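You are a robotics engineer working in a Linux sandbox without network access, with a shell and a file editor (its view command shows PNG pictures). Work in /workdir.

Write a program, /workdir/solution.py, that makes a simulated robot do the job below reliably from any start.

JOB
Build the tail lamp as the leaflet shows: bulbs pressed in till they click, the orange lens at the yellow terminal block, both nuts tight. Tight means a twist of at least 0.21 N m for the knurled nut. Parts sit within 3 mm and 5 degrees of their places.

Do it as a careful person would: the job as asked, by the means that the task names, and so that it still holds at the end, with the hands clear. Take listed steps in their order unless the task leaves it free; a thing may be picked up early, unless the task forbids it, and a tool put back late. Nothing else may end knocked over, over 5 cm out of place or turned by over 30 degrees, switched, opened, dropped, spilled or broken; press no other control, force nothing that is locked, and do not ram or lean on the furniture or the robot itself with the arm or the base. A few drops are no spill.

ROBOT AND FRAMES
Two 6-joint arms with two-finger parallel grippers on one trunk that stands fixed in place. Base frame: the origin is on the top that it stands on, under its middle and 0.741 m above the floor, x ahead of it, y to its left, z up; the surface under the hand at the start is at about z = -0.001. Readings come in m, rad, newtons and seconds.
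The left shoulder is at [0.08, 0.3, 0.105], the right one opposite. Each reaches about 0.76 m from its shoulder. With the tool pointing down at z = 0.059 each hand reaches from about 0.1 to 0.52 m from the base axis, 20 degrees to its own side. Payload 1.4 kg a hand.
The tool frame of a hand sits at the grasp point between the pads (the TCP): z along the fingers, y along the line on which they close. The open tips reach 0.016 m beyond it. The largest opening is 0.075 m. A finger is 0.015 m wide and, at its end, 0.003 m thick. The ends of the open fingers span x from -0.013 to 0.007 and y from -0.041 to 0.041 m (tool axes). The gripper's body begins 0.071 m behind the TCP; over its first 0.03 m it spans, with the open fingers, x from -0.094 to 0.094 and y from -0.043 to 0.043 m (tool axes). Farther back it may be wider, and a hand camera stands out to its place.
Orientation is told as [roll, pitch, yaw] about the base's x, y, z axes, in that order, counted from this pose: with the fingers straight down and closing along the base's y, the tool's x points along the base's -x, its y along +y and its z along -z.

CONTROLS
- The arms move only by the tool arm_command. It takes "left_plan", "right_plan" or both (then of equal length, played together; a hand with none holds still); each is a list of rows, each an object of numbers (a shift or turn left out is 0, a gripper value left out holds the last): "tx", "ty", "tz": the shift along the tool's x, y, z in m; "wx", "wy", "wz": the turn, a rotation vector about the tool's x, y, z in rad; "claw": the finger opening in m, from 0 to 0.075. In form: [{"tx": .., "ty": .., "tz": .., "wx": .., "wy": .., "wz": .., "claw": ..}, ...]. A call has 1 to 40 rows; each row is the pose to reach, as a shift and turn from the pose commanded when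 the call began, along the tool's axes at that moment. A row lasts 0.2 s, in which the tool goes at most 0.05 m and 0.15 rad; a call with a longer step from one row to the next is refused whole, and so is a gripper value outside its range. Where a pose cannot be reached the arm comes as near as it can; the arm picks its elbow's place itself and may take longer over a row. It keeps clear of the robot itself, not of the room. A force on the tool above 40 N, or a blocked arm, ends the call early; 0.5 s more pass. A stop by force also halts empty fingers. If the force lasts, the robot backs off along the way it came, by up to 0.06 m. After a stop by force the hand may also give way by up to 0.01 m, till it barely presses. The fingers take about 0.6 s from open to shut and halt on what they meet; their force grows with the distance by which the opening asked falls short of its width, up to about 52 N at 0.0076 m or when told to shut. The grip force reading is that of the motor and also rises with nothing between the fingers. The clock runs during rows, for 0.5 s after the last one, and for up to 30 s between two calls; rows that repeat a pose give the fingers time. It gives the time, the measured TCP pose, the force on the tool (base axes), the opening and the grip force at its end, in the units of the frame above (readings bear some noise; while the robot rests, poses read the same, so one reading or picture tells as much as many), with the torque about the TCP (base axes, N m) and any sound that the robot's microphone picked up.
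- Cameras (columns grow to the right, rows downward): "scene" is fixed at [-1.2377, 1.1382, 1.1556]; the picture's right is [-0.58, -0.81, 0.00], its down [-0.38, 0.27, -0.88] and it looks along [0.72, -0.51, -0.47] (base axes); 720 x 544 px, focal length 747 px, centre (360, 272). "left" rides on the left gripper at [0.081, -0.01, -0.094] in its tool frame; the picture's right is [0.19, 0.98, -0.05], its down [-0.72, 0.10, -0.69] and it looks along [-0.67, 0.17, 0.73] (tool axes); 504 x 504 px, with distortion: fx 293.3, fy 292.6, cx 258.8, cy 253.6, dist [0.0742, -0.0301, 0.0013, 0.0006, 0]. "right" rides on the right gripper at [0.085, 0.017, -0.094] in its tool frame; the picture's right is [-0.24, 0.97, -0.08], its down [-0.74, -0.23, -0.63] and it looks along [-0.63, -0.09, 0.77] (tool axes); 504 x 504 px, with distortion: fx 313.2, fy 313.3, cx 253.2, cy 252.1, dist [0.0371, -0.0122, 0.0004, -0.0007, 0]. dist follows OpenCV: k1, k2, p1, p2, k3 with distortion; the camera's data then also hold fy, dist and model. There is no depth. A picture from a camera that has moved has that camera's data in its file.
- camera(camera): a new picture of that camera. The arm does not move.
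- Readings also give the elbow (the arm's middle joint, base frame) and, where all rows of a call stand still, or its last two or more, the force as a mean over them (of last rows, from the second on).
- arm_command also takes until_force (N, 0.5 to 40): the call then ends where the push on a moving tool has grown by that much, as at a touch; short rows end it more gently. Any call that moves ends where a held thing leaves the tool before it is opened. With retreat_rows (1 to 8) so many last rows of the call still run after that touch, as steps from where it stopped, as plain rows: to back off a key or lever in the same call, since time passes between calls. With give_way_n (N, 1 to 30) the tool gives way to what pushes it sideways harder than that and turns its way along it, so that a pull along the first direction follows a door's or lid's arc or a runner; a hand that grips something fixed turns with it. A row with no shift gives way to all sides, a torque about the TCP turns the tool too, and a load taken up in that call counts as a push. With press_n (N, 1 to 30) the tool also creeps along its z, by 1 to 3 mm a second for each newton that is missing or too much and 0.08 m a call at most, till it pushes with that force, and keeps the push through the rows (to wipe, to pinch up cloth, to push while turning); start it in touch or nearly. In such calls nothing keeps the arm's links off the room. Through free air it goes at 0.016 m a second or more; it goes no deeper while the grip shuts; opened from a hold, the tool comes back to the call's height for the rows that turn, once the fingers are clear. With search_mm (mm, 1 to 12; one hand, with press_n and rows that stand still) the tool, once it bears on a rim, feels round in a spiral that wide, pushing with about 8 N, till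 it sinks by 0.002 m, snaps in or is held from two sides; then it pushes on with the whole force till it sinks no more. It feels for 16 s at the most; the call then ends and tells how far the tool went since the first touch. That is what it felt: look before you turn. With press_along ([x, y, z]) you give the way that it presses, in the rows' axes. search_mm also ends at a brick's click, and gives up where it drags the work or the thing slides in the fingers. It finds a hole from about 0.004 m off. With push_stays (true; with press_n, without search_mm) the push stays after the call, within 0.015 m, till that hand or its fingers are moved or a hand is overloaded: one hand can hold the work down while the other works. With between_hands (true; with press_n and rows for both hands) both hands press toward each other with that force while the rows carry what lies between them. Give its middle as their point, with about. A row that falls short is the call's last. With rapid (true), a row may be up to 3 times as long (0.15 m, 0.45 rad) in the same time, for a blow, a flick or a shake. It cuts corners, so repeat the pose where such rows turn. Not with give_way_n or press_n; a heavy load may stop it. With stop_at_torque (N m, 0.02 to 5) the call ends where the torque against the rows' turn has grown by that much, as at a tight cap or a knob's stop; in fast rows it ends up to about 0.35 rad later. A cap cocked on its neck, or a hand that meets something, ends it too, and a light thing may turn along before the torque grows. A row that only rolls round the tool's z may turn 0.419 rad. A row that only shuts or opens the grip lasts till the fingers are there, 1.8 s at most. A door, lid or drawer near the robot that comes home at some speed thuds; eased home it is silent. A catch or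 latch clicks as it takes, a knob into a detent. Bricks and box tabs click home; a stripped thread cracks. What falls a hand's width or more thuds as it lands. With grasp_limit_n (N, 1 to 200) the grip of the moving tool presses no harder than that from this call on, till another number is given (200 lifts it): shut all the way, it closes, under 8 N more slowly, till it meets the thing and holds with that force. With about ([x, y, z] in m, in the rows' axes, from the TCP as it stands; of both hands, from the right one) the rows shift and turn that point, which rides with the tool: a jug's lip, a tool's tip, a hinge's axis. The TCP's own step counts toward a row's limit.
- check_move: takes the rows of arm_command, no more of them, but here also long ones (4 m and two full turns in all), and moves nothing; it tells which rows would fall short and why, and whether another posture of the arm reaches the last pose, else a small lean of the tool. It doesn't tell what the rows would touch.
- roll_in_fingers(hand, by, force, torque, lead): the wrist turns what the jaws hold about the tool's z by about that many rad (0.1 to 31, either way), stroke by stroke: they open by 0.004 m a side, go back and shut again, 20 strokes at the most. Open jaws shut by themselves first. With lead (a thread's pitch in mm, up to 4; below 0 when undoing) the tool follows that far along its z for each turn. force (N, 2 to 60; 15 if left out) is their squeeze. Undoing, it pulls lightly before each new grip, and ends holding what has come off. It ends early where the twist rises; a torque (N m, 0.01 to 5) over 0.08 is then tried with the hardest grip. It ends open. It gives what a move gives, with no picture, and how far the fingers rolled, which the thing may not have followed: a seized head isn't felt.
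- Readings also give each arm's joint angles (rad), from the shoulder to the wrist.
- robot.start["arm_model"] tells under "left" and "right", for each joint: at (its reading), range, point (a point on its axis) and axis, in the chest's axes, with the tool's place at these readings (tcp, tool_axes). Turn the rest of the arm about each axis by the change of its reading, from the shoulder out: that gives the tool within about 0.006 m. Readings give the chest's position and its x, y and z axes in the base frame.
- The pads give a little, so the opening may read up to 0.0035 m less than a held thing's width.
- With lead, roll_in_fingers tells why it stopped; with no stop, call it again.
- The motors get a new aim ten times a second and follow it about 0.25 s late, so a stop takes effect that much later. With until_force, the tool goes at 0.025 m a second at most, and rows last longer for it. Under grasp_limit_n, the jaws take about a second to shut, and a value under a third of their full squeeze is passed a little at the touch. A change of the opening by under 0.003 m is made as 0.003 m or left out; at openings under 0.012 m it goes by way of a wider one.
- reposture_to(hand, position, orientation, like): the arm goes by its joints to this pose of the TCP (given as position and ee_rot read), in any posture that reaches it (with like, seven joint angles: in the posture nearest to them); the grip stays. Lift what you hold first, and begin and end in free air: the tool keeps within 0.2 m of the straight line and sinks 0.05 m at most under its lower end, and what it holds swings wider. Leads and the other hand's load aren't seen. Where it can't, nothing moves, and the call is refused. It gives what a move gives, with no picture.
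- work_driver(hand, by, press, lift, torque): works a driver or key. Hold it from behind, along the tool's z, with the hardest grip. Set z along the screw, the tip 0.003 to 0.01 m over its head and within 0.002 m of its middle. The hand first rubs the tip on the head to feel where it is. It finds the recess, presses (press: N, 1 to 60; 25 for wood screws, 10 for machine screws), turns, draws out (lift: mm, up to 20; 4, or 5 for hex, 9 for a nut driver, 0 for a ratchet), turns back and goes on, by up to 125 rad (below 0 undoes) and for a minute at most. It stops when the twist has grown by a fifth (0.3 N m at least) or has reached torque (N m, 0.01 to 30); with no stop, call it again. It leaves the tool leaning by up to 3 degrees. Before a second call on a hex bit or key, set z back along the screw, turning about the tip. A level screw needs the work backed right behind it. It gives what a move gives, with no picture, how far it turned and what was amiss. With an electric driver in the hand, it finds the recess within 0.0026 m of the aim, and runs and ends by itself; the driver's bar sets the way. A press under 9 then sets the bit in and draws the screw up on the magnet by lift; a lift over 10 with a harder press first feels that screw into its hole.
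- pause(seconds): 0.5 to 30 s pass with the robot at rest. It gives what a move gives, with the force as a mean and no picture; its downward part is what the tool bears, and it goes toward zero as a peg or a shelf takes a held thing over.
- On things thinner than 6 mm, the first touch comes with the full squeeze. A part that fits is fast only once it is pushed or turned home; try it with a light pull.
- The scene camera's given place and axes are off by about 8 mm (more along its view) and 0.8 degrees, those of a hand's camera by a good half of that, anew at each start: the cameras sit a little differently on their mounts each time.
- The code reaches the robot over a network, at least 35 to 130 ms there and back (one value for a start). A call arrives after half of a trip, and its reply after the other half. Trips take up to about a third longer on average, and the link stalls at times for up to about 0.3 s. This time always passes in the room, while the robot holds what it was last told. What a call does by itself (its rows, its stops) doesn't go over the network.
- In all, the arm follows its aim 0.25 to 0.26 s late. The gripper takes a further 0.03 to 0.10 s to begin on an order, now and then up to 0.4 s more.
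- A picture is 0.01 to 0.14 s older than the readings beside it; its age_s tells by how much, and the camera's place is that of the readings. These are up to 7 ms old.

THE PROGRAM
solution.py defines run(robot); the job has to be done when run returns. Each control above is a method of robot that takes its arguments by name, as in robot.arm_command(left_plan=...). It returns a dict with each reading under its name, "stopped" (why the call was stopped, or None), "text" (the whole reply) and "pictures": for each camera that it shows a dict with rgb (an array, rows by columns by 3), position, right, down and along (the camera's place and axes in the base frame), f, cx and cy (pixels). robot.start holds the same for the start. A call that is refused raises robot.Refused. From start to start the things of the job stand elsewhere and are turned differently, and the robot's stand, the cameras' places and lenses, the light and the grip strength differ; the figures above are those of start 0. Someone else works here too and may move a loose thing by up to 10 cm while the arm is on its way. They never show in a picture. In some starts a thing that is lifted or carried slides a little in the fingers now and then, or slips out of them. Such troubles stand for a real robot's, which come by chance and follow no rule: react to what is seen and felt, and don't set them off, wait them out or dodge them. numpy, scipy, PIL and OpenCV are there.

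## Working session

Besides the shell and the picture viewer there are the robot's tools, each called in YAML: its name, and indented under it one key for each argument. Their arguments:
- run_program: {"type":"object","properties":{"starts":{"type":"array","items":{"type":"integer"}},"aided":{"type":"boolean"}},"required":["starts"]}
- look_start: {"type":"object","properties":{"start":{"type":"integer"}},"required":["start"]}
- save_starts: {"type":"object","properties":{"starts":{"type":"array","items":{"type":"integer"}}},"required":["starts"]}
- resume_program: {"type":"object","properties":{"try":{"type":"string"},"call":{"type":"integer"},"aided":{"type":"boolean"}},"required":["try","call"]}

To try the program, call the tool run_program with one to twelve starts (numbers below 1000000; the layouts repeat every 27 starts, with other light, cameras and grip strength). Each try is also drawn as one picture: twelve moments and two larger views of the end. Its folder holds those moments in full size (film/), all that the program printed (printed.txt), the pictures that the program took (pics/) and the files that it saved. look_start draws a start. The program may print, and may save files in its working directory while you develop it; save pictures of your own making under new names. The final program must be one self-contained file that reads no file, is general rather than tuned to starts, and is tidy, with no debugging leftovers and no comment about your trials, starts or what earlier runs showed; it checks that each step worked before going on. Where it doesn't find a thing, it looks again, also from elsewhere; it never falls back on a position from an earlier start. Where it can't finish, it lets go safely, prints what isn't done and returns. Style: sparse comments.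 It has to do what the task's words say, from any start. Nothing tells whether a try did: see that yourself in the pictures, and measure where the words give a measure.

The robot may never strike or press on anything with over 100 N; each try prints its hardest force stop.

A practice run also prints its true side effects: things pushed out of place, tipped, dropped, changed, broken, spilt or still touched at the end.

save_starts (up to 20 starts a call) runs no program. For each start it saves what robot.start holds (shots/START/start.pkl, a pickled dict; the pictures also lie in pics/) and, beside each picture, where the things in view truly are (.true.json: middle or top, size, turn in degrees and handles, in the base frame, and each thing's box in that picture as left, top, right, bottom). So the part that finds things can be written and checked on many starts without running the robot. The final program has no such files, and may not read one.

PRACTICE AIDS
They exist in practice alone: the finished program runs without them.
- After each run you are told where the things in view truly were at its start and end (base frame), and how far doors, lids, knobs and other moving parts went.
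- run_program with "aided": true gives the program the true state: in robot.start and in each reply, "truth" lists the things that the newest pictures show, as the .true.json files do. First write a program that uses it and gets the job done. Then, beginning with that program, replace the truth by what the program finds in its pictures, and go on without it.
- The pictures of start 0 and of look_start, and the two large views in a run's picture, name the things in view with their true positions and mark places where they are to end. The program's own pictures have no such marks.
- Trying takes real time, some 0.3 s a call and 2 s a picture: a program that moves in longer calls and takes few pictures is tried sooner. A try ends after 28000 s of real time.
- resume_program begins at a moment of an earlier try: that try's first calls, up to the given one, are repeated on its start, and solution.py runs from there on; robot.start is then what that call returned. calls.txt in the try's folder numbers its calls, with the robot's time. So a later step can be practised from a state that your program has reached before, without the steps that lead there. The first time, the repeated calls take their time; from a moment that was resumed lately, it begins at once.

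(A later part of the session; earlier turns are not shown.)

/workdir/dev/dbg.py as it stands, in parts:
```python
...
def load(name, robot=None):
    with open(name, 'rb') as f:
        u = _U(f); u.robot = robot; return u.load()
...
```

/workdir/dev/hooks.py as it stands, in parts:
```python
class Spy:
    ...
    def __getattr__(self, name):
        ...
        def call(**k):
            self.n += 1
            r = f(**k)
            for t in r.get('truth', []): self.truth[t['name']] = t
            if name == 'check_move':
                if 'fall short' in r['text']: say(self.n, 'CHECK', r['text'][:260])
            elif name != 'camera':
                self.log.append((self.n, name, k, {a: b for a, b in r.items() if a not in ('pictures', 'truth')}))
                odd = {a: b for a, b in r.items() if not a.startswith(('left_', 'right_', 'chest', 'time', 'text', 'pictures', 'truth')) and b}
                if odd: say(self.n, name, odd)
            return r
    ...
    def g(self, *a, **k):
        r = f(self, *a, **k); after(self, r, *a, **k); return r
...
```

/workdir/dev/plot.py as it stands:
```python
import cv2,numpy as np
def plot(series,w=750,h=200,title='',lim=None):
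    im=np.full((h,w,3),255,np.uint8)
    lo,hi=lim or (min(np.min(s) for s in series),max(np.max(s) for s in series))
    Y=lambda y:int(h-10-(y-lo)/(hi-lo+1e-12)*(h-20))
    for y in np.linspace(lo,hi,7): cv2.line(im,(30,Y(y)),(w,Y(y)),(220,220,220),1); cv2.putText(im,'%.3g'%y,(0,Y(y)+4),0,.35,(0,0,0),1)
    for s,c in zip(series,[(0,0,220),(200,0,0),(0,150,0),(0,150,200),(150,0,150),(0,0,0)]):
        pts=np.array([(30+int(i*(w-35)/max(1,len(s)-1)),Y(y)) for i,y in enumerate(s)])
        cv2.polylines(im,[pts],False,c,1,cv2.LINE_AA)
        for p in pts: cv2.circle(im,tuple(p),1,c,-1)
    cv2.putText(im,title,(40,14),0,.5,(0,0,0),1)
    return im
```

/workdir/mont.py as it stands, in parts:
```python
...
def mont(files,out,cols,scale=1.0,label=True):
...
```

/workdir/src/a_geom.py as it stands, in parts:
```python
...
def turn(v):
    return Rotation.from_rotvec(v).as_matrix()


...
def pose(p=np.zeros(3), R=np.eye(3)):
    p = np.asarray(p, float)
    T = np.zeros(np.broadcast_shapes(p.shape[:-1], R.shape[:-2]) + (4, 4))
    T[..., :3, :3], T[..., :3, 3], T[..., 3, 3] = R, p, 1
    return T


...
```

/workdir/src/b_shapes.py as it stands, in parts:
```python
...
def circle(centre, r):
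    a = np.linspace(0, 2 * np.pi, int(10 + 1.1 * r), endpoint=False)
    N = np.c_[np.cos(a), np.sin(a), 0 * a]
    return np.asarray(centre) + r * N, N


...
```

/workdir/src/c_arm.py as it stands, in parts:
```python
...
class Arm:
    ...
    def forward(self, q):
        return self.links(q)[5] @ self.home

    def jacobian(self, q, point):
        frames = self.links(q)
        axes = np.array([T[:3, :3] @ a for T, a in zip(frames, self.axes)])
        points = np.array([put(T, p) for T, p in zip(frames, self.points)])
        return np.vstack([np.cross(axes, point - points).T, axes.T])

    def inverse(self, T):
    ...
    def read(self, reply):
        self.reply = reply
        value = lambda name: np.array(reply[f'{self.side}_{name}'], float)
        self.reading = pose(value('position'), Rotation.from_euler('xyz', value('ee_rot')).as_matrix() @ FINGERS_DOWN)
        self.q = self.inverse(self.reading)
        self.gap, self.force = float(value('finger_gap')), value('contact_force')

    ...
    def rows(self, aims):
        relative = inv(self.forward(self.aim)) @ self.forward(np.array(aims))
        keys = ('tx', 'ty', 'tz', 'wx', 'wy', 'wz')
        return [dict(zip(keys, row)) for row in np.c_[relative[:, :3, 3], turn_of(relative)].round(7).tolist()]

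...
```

```bash
cd /workdir && for s in 0 5 7 12; do echo == $s; cut -c1-260 runs/015_start$s/log.txt; done; ls runs/015_start5 runs/015_start12
```

```text
== 0
2 arm_command {"left joints allow a turn about the tool's z of": [4.189, -0.175]}
5 arm_command {"right joints allow a turn about the tool's z of": [2.094, -2.094]}
7 arm_command {"left joints allow a turn about the tool's z of": [4.189, -0.524]}
10 arm_command {"left joints allow a turn about the tool's z of": [4.538, 0.0]}
13 arm_command {"left joints allow a turn about the tool's z of": [4.014, -0.349]}
16 arm_command {"left joints allow a turn about the tool's z of": [2.793, -1.571]}
19 arm_command {"left joints allow a turn about the tool's z of": [2.269, -2.094]}
22 arm_command {"left joints allow a turn about the tool's z of": [0.0, -4.189]}
25 arm_command {"left joints allow a turn about the tool's z of": [3.84, -0.524]}
28 arm_command {"left joints allow a turn about the tool's z of": [2.793, -1.396]}
31 arm_command {"left joints allow a turn about the tool's z of": [2.967, -1.396]}
34 arm_command {"left joints allow a turn about the tool's z of": [3.491, -0.873]}
37 arm_command {"left joints allow a turn about the tool's z of": [2.094, -2.094]}
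39 arm_command {"right joints allow a turn about the tool's z of": [1.396, -2.793]}
42 arm_command {"right joints allow a turn about the tool's z of": [1.396, -2.793]}
45 arm_command {"right joints allow a turn about the tool's z of": [1.222, -2.967]}
48 arm_command {"right joints allow a turn about the tool's z of": [1.745, -2.443]}
51 arm_command {"right joints allow a turn about the tool's z of": [1.222, -2.793]}
55 arm_command {"right joints allow a turn about the tool's z of": [2.618, -1.396]}
58 arm_command {"right joints allow a turn about the tool's z of": [1.396, -2.793]}
61 arm_command {"right joints allow a turn about the tool's z of": [2.269, -1.92]}
64 arm_command {"right joints allow a turn about the tool's z of": [0.524, -1.222]}
67 arm_command {"right joints allow a turn about the tool's z of": [0.175, -3.84]}
70 arm_command {"right joints allow a turn about the tool's z of": [0.175, -4.538]}
73 arm_command {"right joints allow a turn about the tool's z of": [2.094, -2.094]}
75 arm_command {"left joints allow a turn about the tool's z of": [3.84, -0.349]}
78 arm_command {"left joints allow a turn about the tool's z of": [3.665, -0.524]}
81 arm_command {"left joints allow a turn about the tool's z of": [3.84, -0.349]}
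84 arm_command {"left joints allow a turn about the tool's z of": [3.316, -1.047]}
['housing', 'leaflet', 'board', 'block', 'holders', 'reflector', 'gasket', 'bezel', 'orange lens', 'red lens', 'white lens', 'bulb', 'bulb', 'bulb', 'nut', 'nut']
CHECKPOINT survey 85
87 arm_command {"left joints allow a turn about the tool's z of": [2.094, -2.094]}
89 arm_command {"right joints allow a turn about the tool's z of": [0.349, -1.571]}
  track pick reflector 0.95 credit 1.00 [-1.17 -1.33  0.01 -0.77 -8.71 -8.33]
91 arm_command {"right joints allow a turn about the tool's z of": [0.175, -1.571]}
92 arm_command {"right joints allow a turn about the tool's z of": [0.175, -1.571]}
92   settle right 1.0 -> 0.3 in 1 [ 0.32 -0.48  0.25]
93 arm_command {"right joints allow a turn about the tool's z of": [0.175, -1.396]}
94 arm_command {"right joints allow a turn about the tool's z of": [0.175, -1.396]}
95 arm_command {"right joints allow a turn about the tool's z of": [0.175, -1.396]}
96 arm_command {"right joints allow a turn about the tool's z of": [0.175, -1.396]}
96   settle right 2.1 -> 1.0 in 3 [0.88 0.01 0.94]
97 arm_command {"right joints allow a turn about the tool's z of": [0.349, -1.396]}
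98 arm_command {"right joints allow a turn about the tool's z of": [0.524, -3.665]}
  track check_hold reflector 0.92 credit 0.95 [-0.13  0.7  -0.2  -1.14  0.53  3.39]
gap 0.0577
CHECKPOINT picked 99
100 CHECK right hand would fall short: row 15 (row 15: joint 4, 6 at its end (1 is at the shoulder); short by 0.031 m and 3.875 rad; another posture of the arm reaches the last pose)
101 CHECK right hand would fall short: row 13 (row 13: joint 4 at its end (1 is at the shoulder); short by 0.032 m and 4.503 rad; another posture of the arm reaches the last pose)
102 CHECK right hand would fall short: row 15 (row 15: joint 4, 6 at its end (1 is at the shoulder); short by 0.022 m and 3.91 rad; another posture of the arm reaches the last pose)
103 CHECK right hand would fall short: row 13 (row 13: joint 4 at its end (1 is at the shoulder); short by 0.035 m and 4.503 rad; another posture of the arm reaches the last pose)
== 5
2 arm_command {"left joints allow a turn about the tool's z of": [4.363, 0.0]}
5 arm_command {"right joints allow a turn about the tool's z of": [2.094, -2.094]}
7 arm_command {"left joints allow a turn about the tool's z of": [4.189, -0.349]}
10 arm_command {"left joints allow a turn about the tool's z of": [3.84, -0.524]}
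13 arm_command {"left joints allow a turn about the tool's z of": [4.189, -0.175]}
16 arm_command {"left joints allow a turn about the tool's z of": [2.793, -1.396]}
19 arm_command {"left joints allow a turn about the tool's z of": [2.269, -2.094]}
22 arm_command {"left joints allow a turn about the tool's z of": [0.349, -3.84]}
25 arm_command {"left joints allow a turn about the tool's z of": [3.665, -0.524]}
28 arm_command {"left joints allow a turn about the tool's z of": [2.618, -1.571]}
31 arm_command {"left joints allow a turn about the tool's z of": [3.84, -0.349]}
34 arm_command {"left joints allow a turn about the tool's z of": [4.014, -0.175]}
37 arm_command {"left joints allow a turn about the tool's z of": [2.094, -2.094]}
39 arm_command {"right joints allow a turn about the tool's z of": [1.222, -2.967]}
42 arm_command {"right joints allow a turn about the tool's z of": [0.0, -4.189]}
45 arm_command {"right joints allow a turn about the tool's z of": [0.349, -3.665]}
48 arm_command {"right joints allow a turn about the tool's z of": [1.571, -2.618]}
51 arm_command {"right joints allow a turn about the tool's z of": [1.047, -3.142]}
55 arm_command {"right joints allow a turn about the tool's z of": [3.142, -1.047]}
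58 arm_command {"right joints allow a turn about the tool's z of": [1.396, -2.618]}
61 arm_command {"right joints allow a turn about the tool's z of": [1.92, -2.269]}
64 arm_command {"right joints allow a turn about the tool's z of": [0.873, -3.316]}
67 arm_command {"right joints allow a turn about the tool's z of": [0.175, -0.524]}
70 arm_command {"right joints allow a turn about the tool's z of": [0.0, -4.363]}
73 arm_command {"right joints allow a turn about the tool's z of": [2.094, -2.094]}
75 arm_command {"left joints allow a turn about the tool's z of": [3.665, -0.349]}
78 arm_command {"left joints allow a turn about the tool's z of": [3.491, -0.698]}
81 arm_command {"left joints allow a turn about the tool's z of": [3.84, -0.349]}
84 arm_command {"left joints allow a turn about the tool's z of": [3.84, -0.349]}
['housing', 'leaflet', 'board', 'block', 'holders', 'reflector', 'gasket', 'bezel', 'orange lens', 'red lens', 'white lens', 'bulb', 'bulb', 'bulb', 'nut', 'nut']
CHECKPOINT survey 85
87 arm_command {"left joints allow a turn about the tool's z of": [2.094, -2.094]}
89 arm_command {"right joints allow a turn about the tool's z of": [4.014, -0.349]}
  track pick reflector 0.94 credit 0.98 [  0.14  -0.18  -0.17 -10.39 -14.06   1.93]
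91 arm_command {"right joints allow a turn about the tool's z of": [4.014, -0.349]}
92 arm_command {"right joints allow a turn about the tool's z of": [4.014, -0.349]}
92   settle right 1.2 -> 1.0 in 1 [ 0.43 -0.77 -1.58]
93 arm_command {"right joints allow a turn about the tool's z of": [4.014, -0.349]}
94 arm_command {"right joints allow a turn about the tool's z of": [4.014, -0.349]}
94   settle right 2.0 -> 0.8 in 1 [-0.01 -0.79  0.5 ]
95 arm_command {"right joints allow a turn about the tool's z of": [4.014, -0.349]}
96 arm_command {"right joints allow a turn about the tool's z of": [4.014, -0.349]}
  track check_hold reflector 0.86 credit 0.63 [ 0.5  -0.29 -0.15  1.39  3.9   3.89]
gap 0.0553
CHECKPOINT picked 97
99 arm_command {"right joints allow a turn about the tool's z of": [2.443, -1.571]}
101 arm_command {"left joints allow a turn about the tool's z of": [3.142, -1.745]}
  track check_hold reflector 0.94 credit 0.92 [ 0.75  0.35  0.31  2.14 -9.26 -0.3 ]
103 observe reflector [ 4.59 -2.07 70.49] ax [-1.05 -0.57] yaw -179.98 sup [  0.88 187.     0.96 214.     0.43  10.     0.95 200.  ] trim [-0.89  0.64 -0.66 -0.05  1.38  1.85] grip [-18.52  -0.43  18.9 ] [ 0.25 15.09 -0.24] H [289.22 137.59]
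104 arm_command {"right joints allow a turn about the tool's z of": [2.443, -1.571]}
105 arm_command {"right joints allow a turn about the tool's z of": [2.443, -1.571]}
106 arm_command {"right joints allow a turn about the tool's z of": [2.443, -1.571]}
107 arm_command {"right joints allow a turn about the tool's z of": [2.443, -1.571]}
108 arm_command {"right joints allow a turn about the tool's z of": [2.443, -1.571]}
109 arm_command {"right joints allow a turn about the tool's z of": [2.443, -1.571]}
110 arm_command {"right joints allow a turn about the tool's z of": [2.443, -1.571]}
111 arm_command {"right joints allow a turn about the tool's z of": [2.443, -1.571]}
112 arm_command {"right joints allow a turn about the tool's z of": [2.443, -1.571]}
113 arm_command {"right joints allow a turn about the tool's z of": [2.443, -1.571]}
114 arm_command {"right joints allow a turn about the tool's z of": [2.443, -1.571]}
115 arm_command {"right joints allow a turn about the tool's z of": [2.443, -1.571]}
116 arm_command {"right joints allow a turn about the tool's z of": [2.443, -1.571]}
116   settle right 6.5 -> 5.3 in 12 [ 0.12 -0.79  0.57  1.31 -0.89  0.11]
  track check_hold reflector 0.93 credit 0.86 [-1.05  0.12 -0.2  -0.16 -0.39  1.34]
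118 observe reflector [-0.82 -0.58 58.65] ax [0.52 0.33] yaw -179.73 sup [  0.86 187.     0.97 208.     0.58  15.     0.88 141.  ] trim [-0.84  0.73 -0.03  0.64  0.53  0.86] grip [-18.27  -0.4   18.64] [ 0.18 15.06 -0.23] H [289.14 137.58]
119 arm_command {"right joints allow a turn about the tool's z of": [2.443, -1.571]}
120 arm_command {"right joints allow a turn about the tool's z of": [2.443, -1.571]}
121 arm_command {"right joints allow a turn about the tool's z of": [2.443, -1.571]}
122 arm_command {"right joints allow a turn about the tool's z of": [2.443, -1.571]}
123 arm_command {"right joints allow a turn about the tool's z of": [2.443, -1.571]}
124 arm_command {"right joints allow a turn about the tool's z of": [2.443, -1.571]}
125 arm_command {"right joints allow a turn about the tool's z of": [2.443, -1.571]}
126 arm_command {"right joints allow a turn about the tool's z of": [2.443, -1.571]}
127 arm_command {"right joints allow a turn about the tool's z of": [2.443, -1.571]}
128 arm_command {"right joints allow a turn about the tool's z of": [2.443, -1.571]}
129 arm_command {"right joints allow a turn about the tool's z of": [2.443, -1.571]}
130 arm_command {"right joints allow a turn about the tool's z of": [2.443, -1.571]}
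130   settle right 4.3 -> 5.6 in 12 [ 1.17 -0.49  1.49  1.5  -0.52  1.89]
  track check_hold reflector 0.90 credit 0.88 [-1.17  0.68 -0.09  2.17 -3.71  1.66]
132 observe reflector [-0.07 -0.77 55.42] ax [0.24 0.69] yaw 179.99 sup [  0.79 186.     0.97 213.     0.65  16.     0.86 134.  ] trim [-0.25  0.32 -1.1  -2.23  0.44  0.09] grip [-18.22  -0.36  18.52] [ 0.18 14.89 -0.23] H [289.19 137.63]
133 arm_command {"right joints allow a turn about the tool's z of": [2.443, -1.571]}
134 arm_command {"right joints allow a turn about the tool's z of": [2.443, -1.571]}
135 arm_command {"right joints allow a turn about the tool's z of": [2.443, -1.571]}
136 arm_command {"right joints allow a turn about the tool's z of": [2.443, -1.571]}
137 arm_command {"right joints allow a turn about the tool's z of": [2.443, -1.571]}
138 arm_command {"right joints allow a turn about the tool's z of": [2.443, -1.571]}
139 arm_command {"right joints allow a turn about the tool's z of": [2.443, -1.571]}
140 arm_command {"right joints allow a turn about the tool's z of": [2.443, -1.571]}
141 arm_command {"right joints allow a turn about the tool's z of": [2.443, -1.571]}
142 arm_command {"right joints allow a turn about the tool's z of": [2.443, -1.571]}
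143 arm_command {"right joints allow a turn about the tool's z of": [2.443, -1.571]}
144 arm_command {"right joints allow a turn about the tool's z of": [2.443, -1.571]}
144   settle right 3.7 -> 4.9 in 12 [-0.84  1.08 -1.05  0.01  1.01 -1.4 ]
  track check_hold reflector 0.92 credit 0.85 [ 0.44 -0.25 -0.03  0.46  0.85 -1.24]
146 observe reflector [ 0.34 -0.14 60.05] ax [0.49 0.35] yaw -179.63 sup [  0.85 187.     0.98 211.     0.53  17.     0.89 144.  ] trim [-0.95  0.79 -0.4  -1.03 -0.2   1.1 ] grip [-18.34  -0.42  18.63] [ 0.13 14.9  -0.22] H [289.2  137.74]
147 arm_command {"right joints allow a turn about the tool's z of": [2.443, -1.571]}
148 arm_command {"right joints allow a turn about the tool's z of": [2.443, -1.571]}
149 arm_command {"right joints allow a turn about the tool's z of": [2.443, -1.571]}
150 arm_command {"right joints allow a turn about the tool's z of": [2.443, -1.571]}
151 arm_command {"right joints allow a turn about the tool's z of": [2.443, -1.571]}
152 arm_command {"right joints allow a turn about the tool's z of": [2.443, -1.571]}
153 arm_command {"right joints allow a turn about the tool's z of": [2.443, -1.571]}
154 arm_command {"right joints allow a turn about the tool's z of": [2.443, -1.571]}
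155 arm_command {"right joints allow a turn about the tool's z of": [2.443, -1.571]}
156 arm_command {"right joints allow a turn about the tool's z of": [2.443, -1.571]}
157 arm_command {"right joints allow a turn about the tool's z of": [2.443, -1.571]}
158 arm_command {"right joints allow a turn about the tool's z of": [2.443, -1.571]}
158   settle right 4.5 -> 4.1 in 12 [-0.4   0.83  2.95 -0.63  0.85  2.43]
  track check_hold reflector 0.92 credit 0.89 [ 0.66 -0.5   0.13 -1.32 -1.99 -2.37]
160 observe reflector [ 0.75  0.76 55.15] ax [0.33 0.12] yaw 179.83 sup [  0.86 187.     0.97 208.     0.36  50.     0.88 136.  ] trim [-0.96  0.65 -0.69 -2.37  0.05  1.64] grip [-18.25  -0.44  18.58] [ 0.16 14.97 -0.18] H [289.07 137.67]
161 arm_command {"right joints allow a turn about the tool's z of": [2.443, -1.571]}
162 arm_command {"right joints allow a turn about the tool's z of": [2.443, -1.571]}
163 arm_command {"right joints allow a turn about the tool's z of": [2.443, -1.571]}
164 arm_command {"right joints allow a turn about the tool's z of": [2.443, -1.571]}
165 arm_command {"right joints allow a turn about the tool's z of": [2.443, -1.571]}
166 arm_command {"right joints allow a turn about the tool's z of": [2.443, -1.571]}
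167 arm_command {"right joints allow a turn about the tool's z of": [2.443, -1.571]}
168 arm_command {"right joints allow a turn about the tool's z of": [2.443, -1.571]}
169 arm_command {"right joints allow a turn about the tool's z of": [2.443, -1.571]}
< truncated lines 173-251 >
...ool's z of": [2.443, -1.571]}
109 arm_command {"right joints allow a turn about the tool's z of": [2.443, -1.571]}
110 arm_command {"right joints allow a turn about the tool's z of": [2.443, -1.571]}
111 arm_command {"right joints allow a turn about the tool's z of": [2.443, -1.571]}
112 arm_command {"right joints allow a turn about the tool's z of": [2.443, -1.571]}
113 arm_command {"right joints allow a turn about the tool's z of": [2.443, -1.571]}
114 arm_command {"right joints allow a turn about the tool's z of": [2.443, -1.571]}
115 arm_command {"right joints allow a turn about the tool's z of": [2.443, -1.571]}
116 arm_command {"right joints allow a turn about the tool's z of": [2.443, -1.571]}
116   settle right 13.4 -> 2.5 in 12 [-0.16  0.71  0.61  0.01  0.7   1.61]
  track check_hold reflector 0.89 credit 0.86 [ 0.17 -0.16 -0.42 -3.05  2.74 -0.82]
118 observe reflector [ 0.07 -1.34 57.61] ax [-0.08  1.38] yaw -179.76 sup [  0.87 199.     0.92 144.     0.2   52.     0.83  39.  ] trim [-0.91  0.65 -0.11  0.17  2.56  2.83] grip [-18.26  -0.04  18.24] [ 0.86 15.18  0.06] H [238.97 172.5 ]
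119 arm_command {"right joints allow a turn about the tool's z of": [2.443, -1.571]}
120 arm_command {"right joints allow a turn about the tool's z of": [2.443, -1.571]}
121 arm_command {"right joints allow a turn about the tool's z of": [2.443, -1.571]}
122 arm_command {"right joints allow a turn about the tool's z of": [2.443, -1.571]}
123 arm_command {"right joints allow a turn about the tool's z of": [2.443, -1.571]}
124 arm_command {"right joints allow a turn about the tool's z of": [2.443, -1.571]}
125 arm_command {"right joints allow a turn about the tool's z of": [2.443, -1.571]}
126 arm_command {"right joints allow a turn about the tool's z of": [2.443, -1.571]}
127 arm_command {"right joints allow a turn about the tool's z of": [2.443, -1.571]}
128 arm_command {"right joints allow a turn about the tool's z of": [2.443, -1.571]}
129 arm_command {"right joints allow a turn about the tool's z of": [2.443, -1.571]}
130 arm_command {"right joints allow a turn about the tool's z of": [2.443, -1.571]}
130   settle right 5.9 -> 8.3 in 12 [ 0.93 -1.71 -0.58  1.83 -1.72 -0.89]
  track check_hold reflector 0.77 credit 0.83 [-0.73  0.34  0.17 -3.12  1.84 -4.72]
132 observe reflector [-1.4   1.52 58.26] ax [0.23 0.87] yaw -179.71 sup [  0.88 199.     0.94 143.     0.64  38.     0.78  51.  ] trim [ 1.26  0.08 -0.76  0.17  5.29 -1.74] grip [-18.24  -0.05  18.25] [ 0.94 15.34  0.05] H [238.46 172.56]
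133 arm_command {"right joints allow a turn about the tool's z of": [2.443, -1.571]}
134 arm_command {"right joints allow a turn about the tool's z of": [2.443, -1.571]}
135 arm_command {"right joints allow a turn about the tool's z of": [2.443, -1.571]}
136 arm_command {"right joints allow a turn about the tool's z of": [2.443, -1.571]}
137 arm_command {"right joints allow a turn about the tool's z of": [2.443, -1.571]}
138 arm_command {"right joints allow a turn about the tool's z of": [2.443, -1.571]}
139 arm_command {"right joints allow a turn about the tool's z of": [2.443, -1.571]}
140 arm_command {"right joints allow a turn about the tool's z of": [2.443, -1.571]}
141 arm_command {"right joints allow a turn about the tool's z of": [2.443, -1.571]}
142 arm_command {"right joints allow a turn about the tool's z of": [2.443, -1.571]}
143 arm_command {"right joints allow a turn about the tool's z of": [2.443, -1.571]}
144 arm_command {"right joints allow a turn about the tool's z of": [2.443, -1.571]}
144   settle right 7.2 -> 6.5 in 12 [-1.09  1.25  2.07 -1.42  1.25  2.13]
  track check_hold reflector 0.60 credit 0.55 [  0.76   0.45  -0.57  -3.89 -17.04   0.68]
146 observe reflector [-0.19  1.75 53.65] ax [-0.12  1.57] yaw -179.79 sup [  0.81 201.     0.57 146.     0.64  40.     0.52  40.  ] trim [ 1.72  0.49 -2.72 -2.56  2.99  0.82] grip [-18.52   0.02  18.5 ] [ 1.06 15.61 -0.03] H [238.5  172.11]
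147 arm_command {"right joints allow a turn about the tool's z of": [2.443, -1.571]}
148 arm_command {"right joints allow a turn about the tool's z of": [2.443, -1.571]}
149 arm_command {"right joints allow a turn about the tool's z of": [2.443, -1.571]}
150 arm_command {"right joints allow a turn about the tool's z of": [2.443, -1.571]}
151 arm_command {"right joints allow a turn about the tool's z of": [2.443, -1.571]}
152 arm_command {"right joints allow a turn about the tool's z of": [2.443, -1.571]}
153 arm_command {"right joints allow a turn about the tool's z of": [2.443, -1.571]}
154 arm_command {"right joints allow a turn about the tool's z of": [2.443, -1.571]}
155 arm_command {"right joints allow a turn about the tool's z of": [2.443, -1.571]}
156 arm_command {"right joints allow a turn about the tool's z of": [2.443, -1.571]}
157 arm_command {"right joints allow a turn about the tool's z of": [2.443, -1.571]}
158 arm_command {"right joints allow a turn about the tool's z of": [2.443, -1.571]}
158   settle right 8.0 -> 9.0 in 12 [-2.28 -0.35 -1.93 -2.64 -0.33 -2.88]
  track check_hold reflector 0.63 credit 0.58 [ 0.9  -0.84 -0.58 -3.89 -8.9  -0.87]
160 observe reflector [-1.28  2.43 60.1 ] ax [0.45 1.22] yaw 179.95 sup [  0.83 201.     0.55 145.     0.71  28.     0.81  57.  ] trim [ 2.02  1.66 -3.44 -0.9  -0.27  4.74] grip [-18.21  -0.04  18.33] [ 0.88 15.83  0.03] H [239.   172.32]
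161 arm_command {"right joints allow a turn about the tool's z of": [2.443, -1.571]}
162 arm_command {"right joints allow a turn about the tool's z of": [2.443, -1.571]}
163 arm_command {"right joints allow a turn about the tool's z of": [2.443, -1.571]}
164 arm_command {"right joints allow a turn about the tool's z of": [2.443, -1.571]}
165 arm_command {"right joints allow a turn about the tool's z of": [2.443, -1.571]}
166 arm_command {"right joints allow a turn about the tool's z of": [2.443, -1.571]}
167 arm_command {"right joints allow a turn about the tool's z of": [2.443, -1.571]}
168 arm_command {"right joints allow a turn about the tool's z of": [2.443, -1.571]}
169 arm_command {"right joints allow a turn about the tool's z of": [2.443, -1.571]}
170 arm_command {"right joints allow a turn about the tool's z of": [2.443, -1.571]}
171 arm_command {"right joints allow a turn about the tool's z of": [2.443, -1.571]}
172 arm_command {"right joints allow a turn about the tool's z of": [2.443, -1.571]}
172   settle right 8.4 -> 7.9 in 12 [-1.68  0.57  0.66 -2.19  0.57  2.04]
  track check_hold reflector 0.76 credit 0.75 [ 1.   -0.42  0.15  0.63 12.12 -3.04]
174 observe reflector [ 0.62  2.22 57.12] ax [0.06 1.45] yaw 179.81 sup [  0.85 201.     0.58 143.     0.63  32.     0.73  50.  ] trim [ 2.17  1.71 -3.2   0.45 -0.58  6.28] grip [-18.19  -0.05  18.24] [ 0.51 15.8   0.09] H [239.01 172.61]
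175 arm_command {"right joints allow a turn about the tool's z of": [2.443, -1.571]}
176 arm_command {"right joints allow a turn about the tool's z of": [2.443, -1.571]}
177 arm_command {"right joints allow a turn about the tool's z of": [2.443, -1.571]}
178 arm_command {"right joints allow a turn about the tool's z of": [2.443, -1.571]}
179 arm_command {"right joints allow a turn about the tool's z of": [2.443, -1.571]}
180 arm_command {"right joints allow a turn about the tool's z of": [2.443, -1.571]}
181 arm_command {"right joints allow a turn about the tool's z of": [2.443, -1.571]}
182 arm_command {"right joints allow a turn about the tool's z of": [2.443, -1.571]}
183 arm_command {"right joints allow a turn about the tool's z of": [2.443, -1.571]}
184 arm_command {"right joints allow a turn about the tool's z of": [2.443, -1.571]}
185 arm_command {"right joints allow a turn about the tool's z of": [2.443, -1.571]}
186 arm_command {"right joints allow a turn about the tool's z of": [2.443, -1.571]}
186   settle right 8.6 -> 6.5 in 12 [-1.5  -0.93 -0.28 -1.77 -0.92 -1.6 ]
CHECKPOINT aligned 186
187 arm_command {"right joints allow a turn about the tool's z of": [2.443, -1.571]}
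  track check_hold reflector 0.69 credit 0.69 [ -0.89   0.39   0.61   2.31 -16.38   1.62]
189 observe reflector [-1.22 -2.66 58.97] ax [0.68 1.82] yaw 179.65 sup [  0.86 201.     0.93 143.     0.47  13.     0.81  41.  ] trim [ 0.3   1.47 -0.77  3.5   1.31  6.76] grip [-18.23  -0.04  18.3 ] [ 1.16 15.73  0.  ] H [239.07 173.34]
CHECKPOINT dipped 189
== 12
1 CHECK left hand would fall short: row 15 (row 15: joint 4 at its end (1 is at the shoulder); short by 0.015 m and 4.852 rad; another posture of the arm reaches the last pose)
2 CHECK left hand would fall short: row 14, 15 (row 14: joint 4 at its end (1 is at the shoulder); short by 0.011 m and 5.707 rad; another posture of the arm reaches the last pose)
3 CHECK left hand would fall short: row 15 (row 15: joint 4 at its end (1 is at the shoulder); short by 0.008 m and 4.974 rad; another posture of the arm reaches the last pose)
4 CHECK left hand would fall short: row 14, 15 (row 14: joint 4 at its end (1 is at the shoulder); short by 0.015 m and 5.707 rad; another posture of the arm reaches the last pose)
6 arm_command {"left joints allow a turn about the tool's z of": [0.175, -4.189]}
9 arm_command {"right joints allow a turn about the tool's z of": [2.094, -2.094]}
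11 arm_command {"left joints allow a turn about the tool's z of": [0.524, -3.491]}
14 arm_command {"left joints allow a turn about the tool's z of": [0.524, -3.84]}
17 arm_command {"left joints allow a turn about the tool's z of": [0.175, -4.189]}
21 arm_command {"left joints allow a turn about the tool's z of": [2.618, -1.92]}
24 arm_command {"left joints allow a turn about the tool's z of": [2.618, -1.745]}
27 arm_command {"left joints allow a turn about the tool's z of": [0.349, -4.014]}
30 arm_command {"left joints allow a turn about the tool's z of": [3.142, -1.047]}
33 arm_command {"left joints allow a turn about the tool's z of": [2.793, -1.571]}
36 arm_command {"left joints allow a turn about the tool's z of": [3.491, -0.698]}
39 arm_command {"left joints allow a turn about the tool's z of": [4.538, 0.0]}
42 arm_command {"left joints allow a turn about the tool's z of": [2.094, -2.094]}
44 arm_command {"right joints allow a turn about the tool's z of": [1.047, -2.967]}
47 arm_command {"right joints allow a turn about the tool's z of": [1.222, -2.967]}
52 arm_command {"right joints allow a turn about the tool's z of": [1.222, -0.349]}
55 arm_command {"right joints allow a turn about the tool's z of": [2.269, -1.92]}
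58 arm_command {"right joints allow a turn about the tool's z of": [0.698, -0.349]}
61 arm_command {"right joints allow a turn about the tool's z of": [1.92, -2.269]}
65 arm_command {"right joints allow a turn about the tool's z of": [1.571, -2.443]}
68 arm_command {"right joints allow a turn about the tool's z of": [2.443, -1.745]}
71 arm_command {"right joints allow a turn about the tool's z of": [0.698, -3.316]}
74 arm_command {"right joints allow a turn about the tool's z of": [0.0, -0.349]}
77 arm_command {"right joints allow a turn about the tool's z of": [0.873, -3.491]}
80 arm_command {"right joints allow a turn about the tool's z of": [2.094, -2.094]}
82 arm_command {"left joints allow a turn about the tool's z of": [0.698, -3.491]}
85 arm_command {"left joints allow a turn about the tool's z of": [0.524, -1.047]}
88 arm_command {"left joints allow a turn about the tool's z of": [0.0, -4.014]}
91 arm_command {"left joints allow a turn about the tool's z of": [0.175, -4.014]}
['housing', 'leaflet', 'board', 'block', 'holders', 'reflector', 'gasket', 'bezel', 'orange lens', 'red lens', 'white lens', 'bulb', 'bulb', 'bulb', 'nut', 'nut']
CHECKPOINT survey 92
94 arm_command {"left joints allow a turn about the tool's z of": [2.094, -2.094]}
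96 arm_command {"right joints allow a turn about the tool's z of": [3.84, -0.524]}
  track pick reflector 0.92 credit 0.86 [ -0.69   1.31  -1.14 -14.32  -2.85   4.46]
98 arm_command {"right joints allow a turn about the tool's z of": [3.84, -0.524]}
99 arm_command {"right joints allow a turn about the tool's z of": [3.84, -0.524]}
99   settle right 1.1 -> 0.4 in 1 [0.13 0.53 0.11]
100 arm_command {"right joints allow a turn about the tool's z of": [3.84, -0.524]}
100   settle right 0.9 -> 0.9 in 0 [-0.05  0.03 -0.87]
101 arm_command {"right joints allow a turn about the tool's z of": [3.84, -0.524]}
102 arm_command {"right joints allow a turn about the tool's z of": [3.84, -0.524]}
  track check_hold reflector 0.88 credit 0.86 [-0.5   1.18 -0.26  1.2  -0.3   1.38]
gap 0.0583
CHECKPOINT picked 103
105 arm_command {"right joints allow a turn about the tool's z of": [2.443, -1.571]}
107 arm_command {"left joints allow a turn about the tool's z of": [1.571, -2.618]}
  track check_hold reflector 0.83 credit 0.84 [ 2.38 -1.18  0.18 -2.75 -5.24 -6.57]
109 observe reflector [ 4.5   0.74 64.74] ax [-1.92 -0.05] yaw -179.71 sup [  0.84 208.     0.9  167.     0.32  57.     0.87  74.  ] trim [ 0.97 -0.47  0.11  0.49  2.66 -0.76] grip [-51.38  -0.07  38.87] [ 0.36 25.01  0.05] H [250.6 252.1]
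110 arm_command {"right joints allow a turn about the tool's z of": [2.443, -1.571]}
111 arm_command {"right joints allow a turn about the tool's z of": [2.443, -1.571]}
112 arm_command {"right joints allow a turn about the tool's z of": [2.443, -1.571]}
113 arm_command {"right joints allow a turn about the tool's z of": [2.443, -1.571]}
114 arm_command {"right joints allow a turn about the tool's z of": [2.443, -1.571]}
115 arm_command {"right joints allow a turn about the tool's z of": [2.443, -1.571]}
116 arm_command {"right joints allow a turn about the tool's z of": [2.443, -1.571]}
117 arm_command {"right joints allow a turn about the tool's z of": [2.443, -1.571]}
118 arm_command {"right joints allow a turn about the tool's z of": [2.443, -1.571]}
119 arm_command {"right joints allow a turn about the tool's z of": [2.443, -1.571]}
120 arm_command {"right joints allow a turn about the tool's z of": [2.443, -1.571]}
121 arm_command {"right joints allow a turn about the tool's z of": [2.443, -1.571]}
122 arm_command {"right joints allow a turn about the tool's z of": [2.443, -1.571]}
122   settle right 16.3 -> 15.1 in 12 [-2.96  0.13  0.29 -4.54  0.04 -0.82]
  track check_hold reflector 0.53 credit 0.50 [ 1.11 -0.3   0.68 12.19 -6.16  0.78]
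  track check_hold reflector 0.55 credit 0.53 [ 0.01 -0.2   0.09 -1.28  8.89  0.87]
runs/015_start12:
calls.pkl
calls.txt
ck_picked.pkl
ck_survey.pkl
film
film.png
log.txt
o0097_pick_reflector.jpg
o0103_check_hold_reflector.jpg
o0109_obs_reflector.jpg
pics
printed.txt
solution.py

runs/015_start5:
calls.pkl
calls.txt
ck_aligned.pkl
ck_dipped.pkl
ck_picked.pkl
ck_survey.pkl
film
film.png
log.txt
o0090_pick_reflector.jpg
o0097_check_hold_reflector.jpg
o0103_obs_reflector.jpg
o0118_obs_reflector.jpg
o0132_obs_reflector.jpg
o0146_obs_reflector.jpg
o0160_obs_reflector.jpg
o0174_obs_reflector.jpg
o0189_obs_reflector.jpg
pics
printed.txt
solution.py
```

```bash
cd /workdir && sed -i "s/if not a.startswith(('left_', 'right_', 'chest', 'time', 'text', 'pictures', 'truth')) and b/if not a.startswith(('left_', 'right_', 'chest', 'time', 'text', 'pictures', 'truth')) and 'joints allow' not in a and b/" dev/hooks.py && cat > dev/t24.py <<'EOF'
from t20 import *
def series(run,side):
    cell,n,start,_=load(f'runs/{run}/ck_survey.pkl'); arm=getattr(cell,side)
    log=pickle.load(open(f'runs/{run}/calls.pkl','rb'))
    arm.read(start); T=arm.forward(arm.q); out=[]
    for n,name,k,r in log:
        arm.read(r); rows=k.get(side+'_plan')
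        if rows:
            w=rows[-1]; g=lambda *a:np.array([w.get(x,0) for x in a])
            T=T@pose(g('tx','ty','tz'),turn(g('wx','wy','wz')))
        out.append((n,arm.inverse(T),arm.q.copy(),arm.force,np.array(r[side+'_moment']),len(rows) if rows else 0))
    return arm,out
if __name__=='__main__':
    np.set_printoptions(formatter={'float':lambda x:f'{x:6.1f}'})
    arm,S=series(sys.argv[1],sys.argv[2])
    for a,b in zip(S,S[1:]):
        if int(sys.argv[3])<=b[0]<=int(sys.argv[4]): print(b[0],b[5],'daim',(b[1]-a[1])*1e3,'dq',(b[2]-a[2])*1e3,'aim-q',(b[1]-b[2])*1e3,b[3])
EOF
OMP_NUM_THREADS=1 python3 dev/t24.py 015_start5 right 96 160
```

```text
96 8 daim [   0.5  -63.1 -144.6  192.9   -1.7   -9.2] dq [   1.7  -49.2 -134.9  183.4    1.0   -4.9] aim-q [  -4.3   -7.2  -13.4    2.5   -4.8   -4.0] [  -0.3   -0.1   -3.6]
99 24 daim [1179.2 1109.1 -1431.5   82.4  157.7 1202.4] dq [1173.9 1080.9 -1404.9   77.7  152.0 1197.7] aim-q [   1.0   21.0  -39.9    7.2    0.9    0.7] [   1.4    3.8   -0.4]
101 0 daim [   0.0    0.0    0.0    0.0    0.0    0.0] dq [   1.7    2.2   -3.5    1.3   -0.1   -0.3] aim-q [  -0.7   18.8  -36.5    5.9    0.9    1.0] [  -0.5   -2.1   -1.3]
104 4 daim [ -17.0  -33.5   82.1  -86.7  -30.2  -11.8] dq [ -13.0   -1.5   47.3  -66.9  -19.6   -0.7] aim-q [  -4.8  -13.2   -1.6  -13.9   -9.6  -10.1] [  -1.0    0.5   -1.6]
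105 1 daim [   3.8    2.4    3.2   10.3   -3.6   -3.0] dq [   2.2   -1.7   14.1   -2.1   -3.3   -4.9] aim-q [  -3.2   -9.2  -12.5   -1.5  -10.0   -8.3] [   2.9    4.2    0.7]
106 1 daim [   1.4   -2.4  -16.5   -1.6   19.1   13.3] dq [   1.9    0.9   -2.3   -3.0    9.9    3.4] aim-q [  -3.7  -12.5  -26.7   -0.1   -0.8    1.6] [  -1.7   -4.3   -4.0]
107 1 daim [   1.3   -3.9   21.1   -2.1    5.0    2.1] dq [   0.3   -0.6    4.1   -1.8    3.6    2.0] aim-q [  -2.7  -15.8   -9.7   -0.4    0.7    1.7] [   2.9    3.6   -0.2]
108 1 daim [   0.2   -2.2   -7.8   -1.1  -17.0   -5.7] dq [  -2.3   -3.4    6.5   -3.7   -6.1   -1.2] aim-q [  -0.3  -14.5  -23.9    2.1  -10.2   -2.7] [  -1.7   -1.9   -2.5]
109 1 daim [  -1.5   -1.8    4.2   -2.4  -12.5   -8.3] dq [   0.6   -3.3    4.9   -3.4  -13.4   -2.2] aim-q [  -2.4  -13.1  -24.5    3.1   -9.2   -8.8] [   0.7    0.6   -2.1]
110 1 daim [   0.4   -2.6   -7.6   -2.4   22.0    5.6] dq [   1.3   -0.7  -13.4    4.9   11.1    0.5] aim-q [  -3.3  -15.0  -18.7   -4.2    1.7   -3.8] [   2.3    3.9   -1.7]
111 1 daim [   0.9   12.5   14.7    3.6    7.1    0.3] dq [  -0.5    1.8    3.7   -1.9    4.2    1.0] aim-q [  -1.8   -4.3   -7.8    1.3    4.6   -4.5] [   0.7    2.5    0.5]
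112 1 daim [  -0.4    1.2   -9.8    9.1  -19.0    0.6] dq [  -1.3    0.1   -0.0   -0.0   -7.5   -3.3] aim-q [  -0.9   -3.2  -17.6   10.4   -6.9   -0.6] [   1.1    2.9   -0.8]
113 1 daim [  -0.9    0.1   -0.0    1.9   -5.7    7.1] dq [   0.7   -1.0    1.0    4.6   -5.9    2.0] aim-q [  -2.4   -2.1  -18.6    7.7   -6.7    4.5] [   1.9    3.3   -1.1]
114 1 daim [   0.5   11.7  -11.5   -6.9   21.1    1.3] dq [  -0.7    0.5   -0.8   -2.5    9.0    1.7] aim-q [  -1.3    9.0  -29.3    3.3    5.3    4.0] [  -3.3   -4.9   -3.6]
115 1 daim [  -0.4    1.7   10.1   -1.5  -17.1   -6.2] dq [  -1.6    2.0   -0.5    3.1   -5.5   -0.1] aim-q [  -0.2    8.7  -18.7   -1.4   -6.2   -2.0] [  -2.7   -4.7   -2.9]
116 1 daim [  -1.0  -10.9    0.2   -7.3   -7.2   -7.8] dq [   1.0    0.1   -0.2   -3.7   -3.5   -5.4] aim-q [  -2.1   -2.3  -18.2   -5.0   -9.9   -4.5] [  -4.1   -7.4   -4.7]
119 1 daim [   0.6    0.1   -0.1    5.9   20.2   13.2] dq [  -1.2   -0.2   -2.8    1.0    6.8    4.0] aim-q [  -0.3   -2.1  -15.6   -0.1    3.4    4.8] [  -0.8   -1.1   -2.0]
120 1 daim [  -0.8   -0.1   10.8    0.7  -20.9   -5.8] dq [   0.0    2.5   -2.0    8.4  -10.3   -1.1] aim-q [  -1.1   -4.7   -2.8   -7.8   -7.1    0.1] [  -4.7   -5.8   -3.0]
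121 1 daim [   0.0   15.7  -28.9    5.9   15.3   -0.7] dq [  -0.1    7.7  -25.0    2.6    6.1   -0.2] aim-q [  -1.0    3.3   -6.7   -4.5    2.1   -0.3] [  -5.4   -8.0   -4.6]
122 1 daim [  -0.1   -7.5   21.5    1.6  -13.5   -0.2] dq [   1.2   -1.2    9.4    2.6   -7.0   -0.2] aim-q [  -2.3   -3.0    5.5   -5.5   -4.4   -0.3] [   2.3    3.6    0.0]
123 1 daim [   0.8   -0.8   -0.2    1.6   20.3    7.3] dq [   1.3    3.2    2.3    3.3   12.4    2.3] aim-q [  -2.7   -7.0    3.0   -7.2    3.5    4.6] [  -1.0   -2.0   -0.8]
124 1 daim [   0.8    2.0  -21.7    2.1    3.8   -5.4] dq [  -0.4   -0.3  -17.2    6.5    5.0    0.8] aim-q [  -1.5   -4.8   -1.5  -11.7    2.3   -1.6] [  -4.8   -9.1   -4.6]
125 1 daim [  -0.2   15.0   14.0    4.8  -19.3   -7.8] dq [  -0.4    4.2    3.1   -0.2   -8.6   -3.2] aim-q [  -1.3    6.0    9.3   -6.6   -8.4   -6.2] [   1.6    3.3    1.1]
126 1 daim [  -0.3  -10.5    2.6   -0.4   -2.5    5.4] dq [  -2.8   -1.7   28.0  -18.1   -3.8    0.2] aim-q [   1.2   -2.8  -16.0   11.1   -7.2   -1.0] [  -1.5   -1.7   -1.5]
127 1 daim [  -1.8  -21.6    7.0  -12.1  -11.6    0.2] dq [   0.9    0.8   -3.0    2.1    0.2    0.9] aim-q [  -1.5  -25.2   -6.0   -3.1  -19.1   -1.7] [  -0.5   -1.2   -2.8]
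128 1 daim [   0.6   -1.6   -1.9    1.3   16.7    0.6] dq [   1.3   -3.8    5.2   -5.1    1.2   -1.2] aim-q [  -2.3  -23.1  -13.0    3.3   -3.5    0.1] [   4.0    6.7    0.8]
129 1 daim [   0.8   -4.5    3.5   -3.4   10.7    7.4] dq [  -2.3   -1.8   -5.0    4.8   -0.4    1.9] aim-q [   0.9  -25.8   -4.5   -4.9    7.6    5.6] [   2.0    3.5   -1.4]
130 1 daim [  -1.5    0.6   -3.3    3.1  -25.6   -6.2] dq [   1.8   -3.8    3.7   -3.4   -4.8    0.1] aim-q [  -2.5  -21.3  -11.6    1.6  -13.2   -0.8] [   5.2    9.5    0.8]
133 1 daim [   1.2   -5.2    2.6   -2.3   20.2    0.1] dq [   2.2   -5.3    4.0    0.2    2.6   -0.6] aim-q [  -3.5  -21.2  -13.0   -0.9    4.4   -0.1] [  -2.6   -4.8   -3.5]
134 1 daim [   1.4   10.4  -12.3    0.3    8.5   -0.4] dq [  -1.4   -1.3    1.8   -1.5    7.4    0.8] aim-q [  -0.7   -9.5  -27.1    0.9    5.5   -1.3] [  -0.1    0.8   -1.8]
135 1 daim [  -0.9   11.4    0.0   -0.7  -24.1   -7.4] dq [   0.7    2.9   -3.3   -2.5  -10.5   -4.8] aim-q [  -2.3   -1.0  -23.8    2.7   -8.1   -3.8] [  -3.0   -4.4   -2.4]
136 1 daim [   0.5  -21.6   11.9   -2.0   19.3   13.5] dq [  -2.7   -3.0    2.8   -2.2    5.0    5.4] aim-q [   0.9  -19.6  -14.7    2.9    6.2    4.3] [   2.8    4.8   -1.3]
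137 1 daim [  -1.7    9.4    1.6   -1.3  -25.7  -12.6] dq [  -0.4    0.4   -0.2    1.4   -8.3   -4.5] aim-q [  -0.5  -10.6  -12.9    0.3  -11.2   -3.8] [   2.5    5.5   -0.2]
138 1 daim [  -0.3    0.2   -0.1    0.9    0.2    4.3] dq [  -0.0    1.9   -2.2    1.5   -3.2    1.7] aim-q [  -0.7  -12.3  -10.9   -0.4   -7.8   -1.2] [   0.3   -0.2   -2.4]
139 1 daim [  -0.0  -10.9   -1.1    0.8   15.3    1.1] dq [  -0.1   -0.6    0.1    1.5    3.0   -2.1] aim-q [  -0.6  -22.6  -12.0   -1.1    4.4    2.0] [  -0.4   -0.1   -2.7]
140 1 daim [  -0.1   10.9  -11.8    1.2   -6.6    7.2] dq [   1.1   -0.9    1.6   -0.6   -1.0    6.8] aim-q [  -1.8  -10.8  -25.4    0.7   -1.1    2.4] [   1.9    3.2   -1.2]
141 1 daim [   0.7   -0.6   -0.7   -0.4   13.1  -12.7] dq [   1.6   -0.6   -1.7   -6.3   10.2   -3.0] aim-q [  -2.7  -10.8  -24.5    6.6    1.8   -7.3] [   4.7    7.6   -0.2]
142 1 daim [   1.1   -0.5   11.0    7.9    5.3    6.2] dq [  -1.1    0.4   -0.1   10.9    1.8   -0.4] aim-q [  -0.6  -11.7  -13.4    3.6    5.3   -0.7] [   0.1    1.1   -2.3]
143 1 daim [  -0.7   14.2  -16.4   -2.9  -22.4   -0.2] dq [   1.1    1.1   -1.3   -1.3   -6.8    1.1] aim-q [  -2.3    1.4  -28.5    2.1  -10.3   -2.0] [  -0.7   -0.2   -2.1]
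144 1 daim [   0.7    0.3   -0.6   -0.9   19.4   -6.8] dq [  -0.8   -0.3   -5.0    3.7    4.5   -7.2] aim-q [  -0.8    2.1  -24.1   -2.5    4.6   -1.6] [  -4.2   -7.2   -3.7]
147 1 daim [  -0.5    4.8   -4.6    2.5   -7.2   14.7] dq [   1.9    1.9  -13.7    3.1   -1.0    9.6] aim-q [  -3.3    4.9  -14.9   -3.1   -1.7    3.6] [   1.6    2.6    0.2]
148 1 daim [   1.3    3.0   17.4    2.1   18.6   -4.0] dq [  -0.4   -1.4   16.1   -4.3   14.1   -1.4] aim-q [  -1.6    9.4  -13.6    3.3    2.8    1.0] [  -2.5   -4.6   -1.1]
149 1 daim [  -0.3   -0.9  -15.4   -2.8  -20.0   -0.9] dq [  -3.2    2.4   -4.2   -0.0   -8.4   -0.0] aim-q [   1.3    6.1  -24.9    0.5   -8.8    0.2] [  -3.6   -5.8   -4.1]
150 1 daim [  -2.0    0.4    8.9   -0.0  -14.7   -8.4] dq [  -0.6   -1.8    2.4   -1.1  -16.3   -2.7] aim-q [  -0.2    8.3  -18.4    1.6   -7.2   -5.6] [  -0.7   -0.7   -1.6]
151 1 daim [  -0.4    0.1    1.6   -0.7   16.9    5.8] dq [   1.3    0.4    3.3   -1.4    4.7    1.1] aim-q [  -1.9    8.0  -20.1    2.3    5.0   -0.8] [   3.6    5.8    1.3]
152 1 daim [   0.9    1.0   -9.5   -0.9    9.6    0.7] dq [   0.2    0.3    0.8   -0.8    6.7    0.2] aim-q [  -1.2    8.6  -30.4    2.2    7.8   -0.4] [   0.6   -0.6   -1.8]
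153 1 daim [   0.1  -13.1   12.3   -9.9   -8.7    0.2] dq [  -0.8    0.0   -0.9    0.5    0.7   -0.7] aim-q [  -0.3   -4.5  -17.3   -8.2   -1.6    0.5] [  -0.8   -3.2   -3.1]
154 1 daim [  -0.5   11.7  -12.8    9.2  -12.0   -0.5] dq [   0.1    0.4   -0.1   -0.1   -5.4    0.0] aim-q [  -0.9    6.8  -29.9    1.1   -8.2    0.0] [  -1.6   -0.4   -2.1]
155 1 daim [   0.1  -10.6   -0.5   -0.4   15.6    0.0] dq [   0.0   -3.9    4.5   -4.9    4.7    0.6] aim-q [  -0.9    0.1  -34.8    5.6    2.6   -0.5] [  -2.3   -3.6   -2.6]
156 1 daim [   0.1    9.1   15.3   -3.0  -13.2    0.4] dq [   0.4    3.9    1.2    0.9   -3.8   -0.3] aim-q [  -1.2    5.3  -20.8    1.7   -6.7    0.2] [  -3.1   -4.7   -2.9]
157 1 daim [   0.2  -20.2  -10.3    0.1   14.8   -0.2] dq [   1.5   -3.9    3.6   -7.9    8.6    1.5] aim-q [  -2.5  -11.0  -34.7    9.6   -0.5   -1.5] [   2.8    2.8   -1.6]
158 1 daim [   1.0   -6.3   27.7   -5.4    5.6    0.9] dq [  -0.5   -4.3   13.1   -7.0    0.7   -0.7] aim-q [  -1.0  -13.1  -20.2   11.2    4.4    0.1] [   4.5    6.7   -0.4]
```

```bash
cd /workdir && cat > dev/t25.py <<'EOF'
from t24 import *
from plot import *
np.set_printoptions(formatter={'float':lambda x:f'{x:6.2f}'})
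E=[];Tq=[]
for run in ('015_start5','015_start7'):
    arm,S=series(run,'right')
    for a,b in zip(S,S[1:]):
        if b[0]>=105 and b[5]:
            tau=arm.jacobian(b[2],arm.forward(b[2])[:3,3]).T@np.r_[b[3],b[4]]
            E.append((b[1]-b[2])*1e3); Tq.append(tau)
    if run[-1]=='5': n5=len(E)
E,Tq=np.array(E),np.array(Tq)
ims=[]
for j in range(6):
    im=np.full((400,500,3),255,np.uint8); x,y=E[:,j],Tq[:,j]
    for i,(u,v) in enumerate(zip(x,y)): cv2.circle(im,(int(20+460*(u-x.min())/np.ptp(x)),int(380-340*(v-y.min())/np.ptp(y))),3,(255,0,0) if i<n5 else (0,0,255),-1)
    cv2.putText(im,f'j{j} x {x.min():.0f}..{x.max():.0f} y {y.min():.2f}..{y.max():.2f}',(5,20),0,.6,(0,0,0),1); ims.append(im)
mont(ims,'v/b.png',3)
log=pickle.load(open(f'runs/015_start5/calls.pkl','rb')); print(log[-3][3]['text'])
EOF
OMP_NUM_THREADS=1 python3 dev/t25.py; ls dev runs
```

```text
time_s: 220.9
left_position: [0.1964, 0.1923, 0.1848]
left_ee_rot: [-0.231, -0.662, -0.115]
left_contact_force: [1.2, 0.5, 1.8]
left_moment: [0.01, 0.06, -0.04]
left_finger_gap: 0.075
left_grip_force: 0.1
left_joint angles: [0.686, -0.824, 0.0, 2.173, 1.108, 1.702, 0.443]
left_elbow: [-0.0748, 0.41, 0.284]
right_position: [0.287, 0.1143, 0.0811]
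right_ee_rot: [0.047, -0.285, 1.471]
right_contact_force: [-2.3, -3.9, -2.7]
right_moment: [-0.04, -0.05, 0.01]
right_finger_gap: 0.0553
right_grip_force: 30.3
right_joint angles: [1.051, 0.768, 0.0, 0.923, 1.208, 1.414, -0.407]
right_elbow: [0.1611, -0.123, 0.2948]
right joints allow a turn about the tool's z of: [2.443, -1.571]
chest position: [0.0, -0.0001, 0.1049]
chest axes: [[1.0, 0.0, 0.0], [0.0, 1.0, 0.0], [0.0, 0.0, 1.0]]
dev:
base0.py
cal1.pkl
cal4.pkl
cal5.pkl
dbg.py
hooks.py
o1.txt
plot.py
r_cal.py
r_cal2.py
r_cal3.py
r_p1.py
st12.pkl
st33.pkl
st4.pkl
st45.pkl
stats.py
t1.py
t10.py
t11.py
t12.py
t13.py
t14.py
t15.py
t16.py
t17.py
t18.py
t2.py
t20.py
t21.py
t22.py
t23.py
t24.py
t25.py
t3.py
t4.py
t5.py
t6.py
t7.py
t8.py
t9.py
vis0.py

runs:
003_start1
004_start1
005_start1
005_start4
005_start5
006_start1
006_start5
007_start1
008_start5
009_start1
009_start12
009_start4
009_start5
010_start12
010_start33
010_start4
010_start45
014_start0
014_start10
014_start12
014_start5
014_start7
014_start8
015_start0
015_start12
015_start5
015_start7
```

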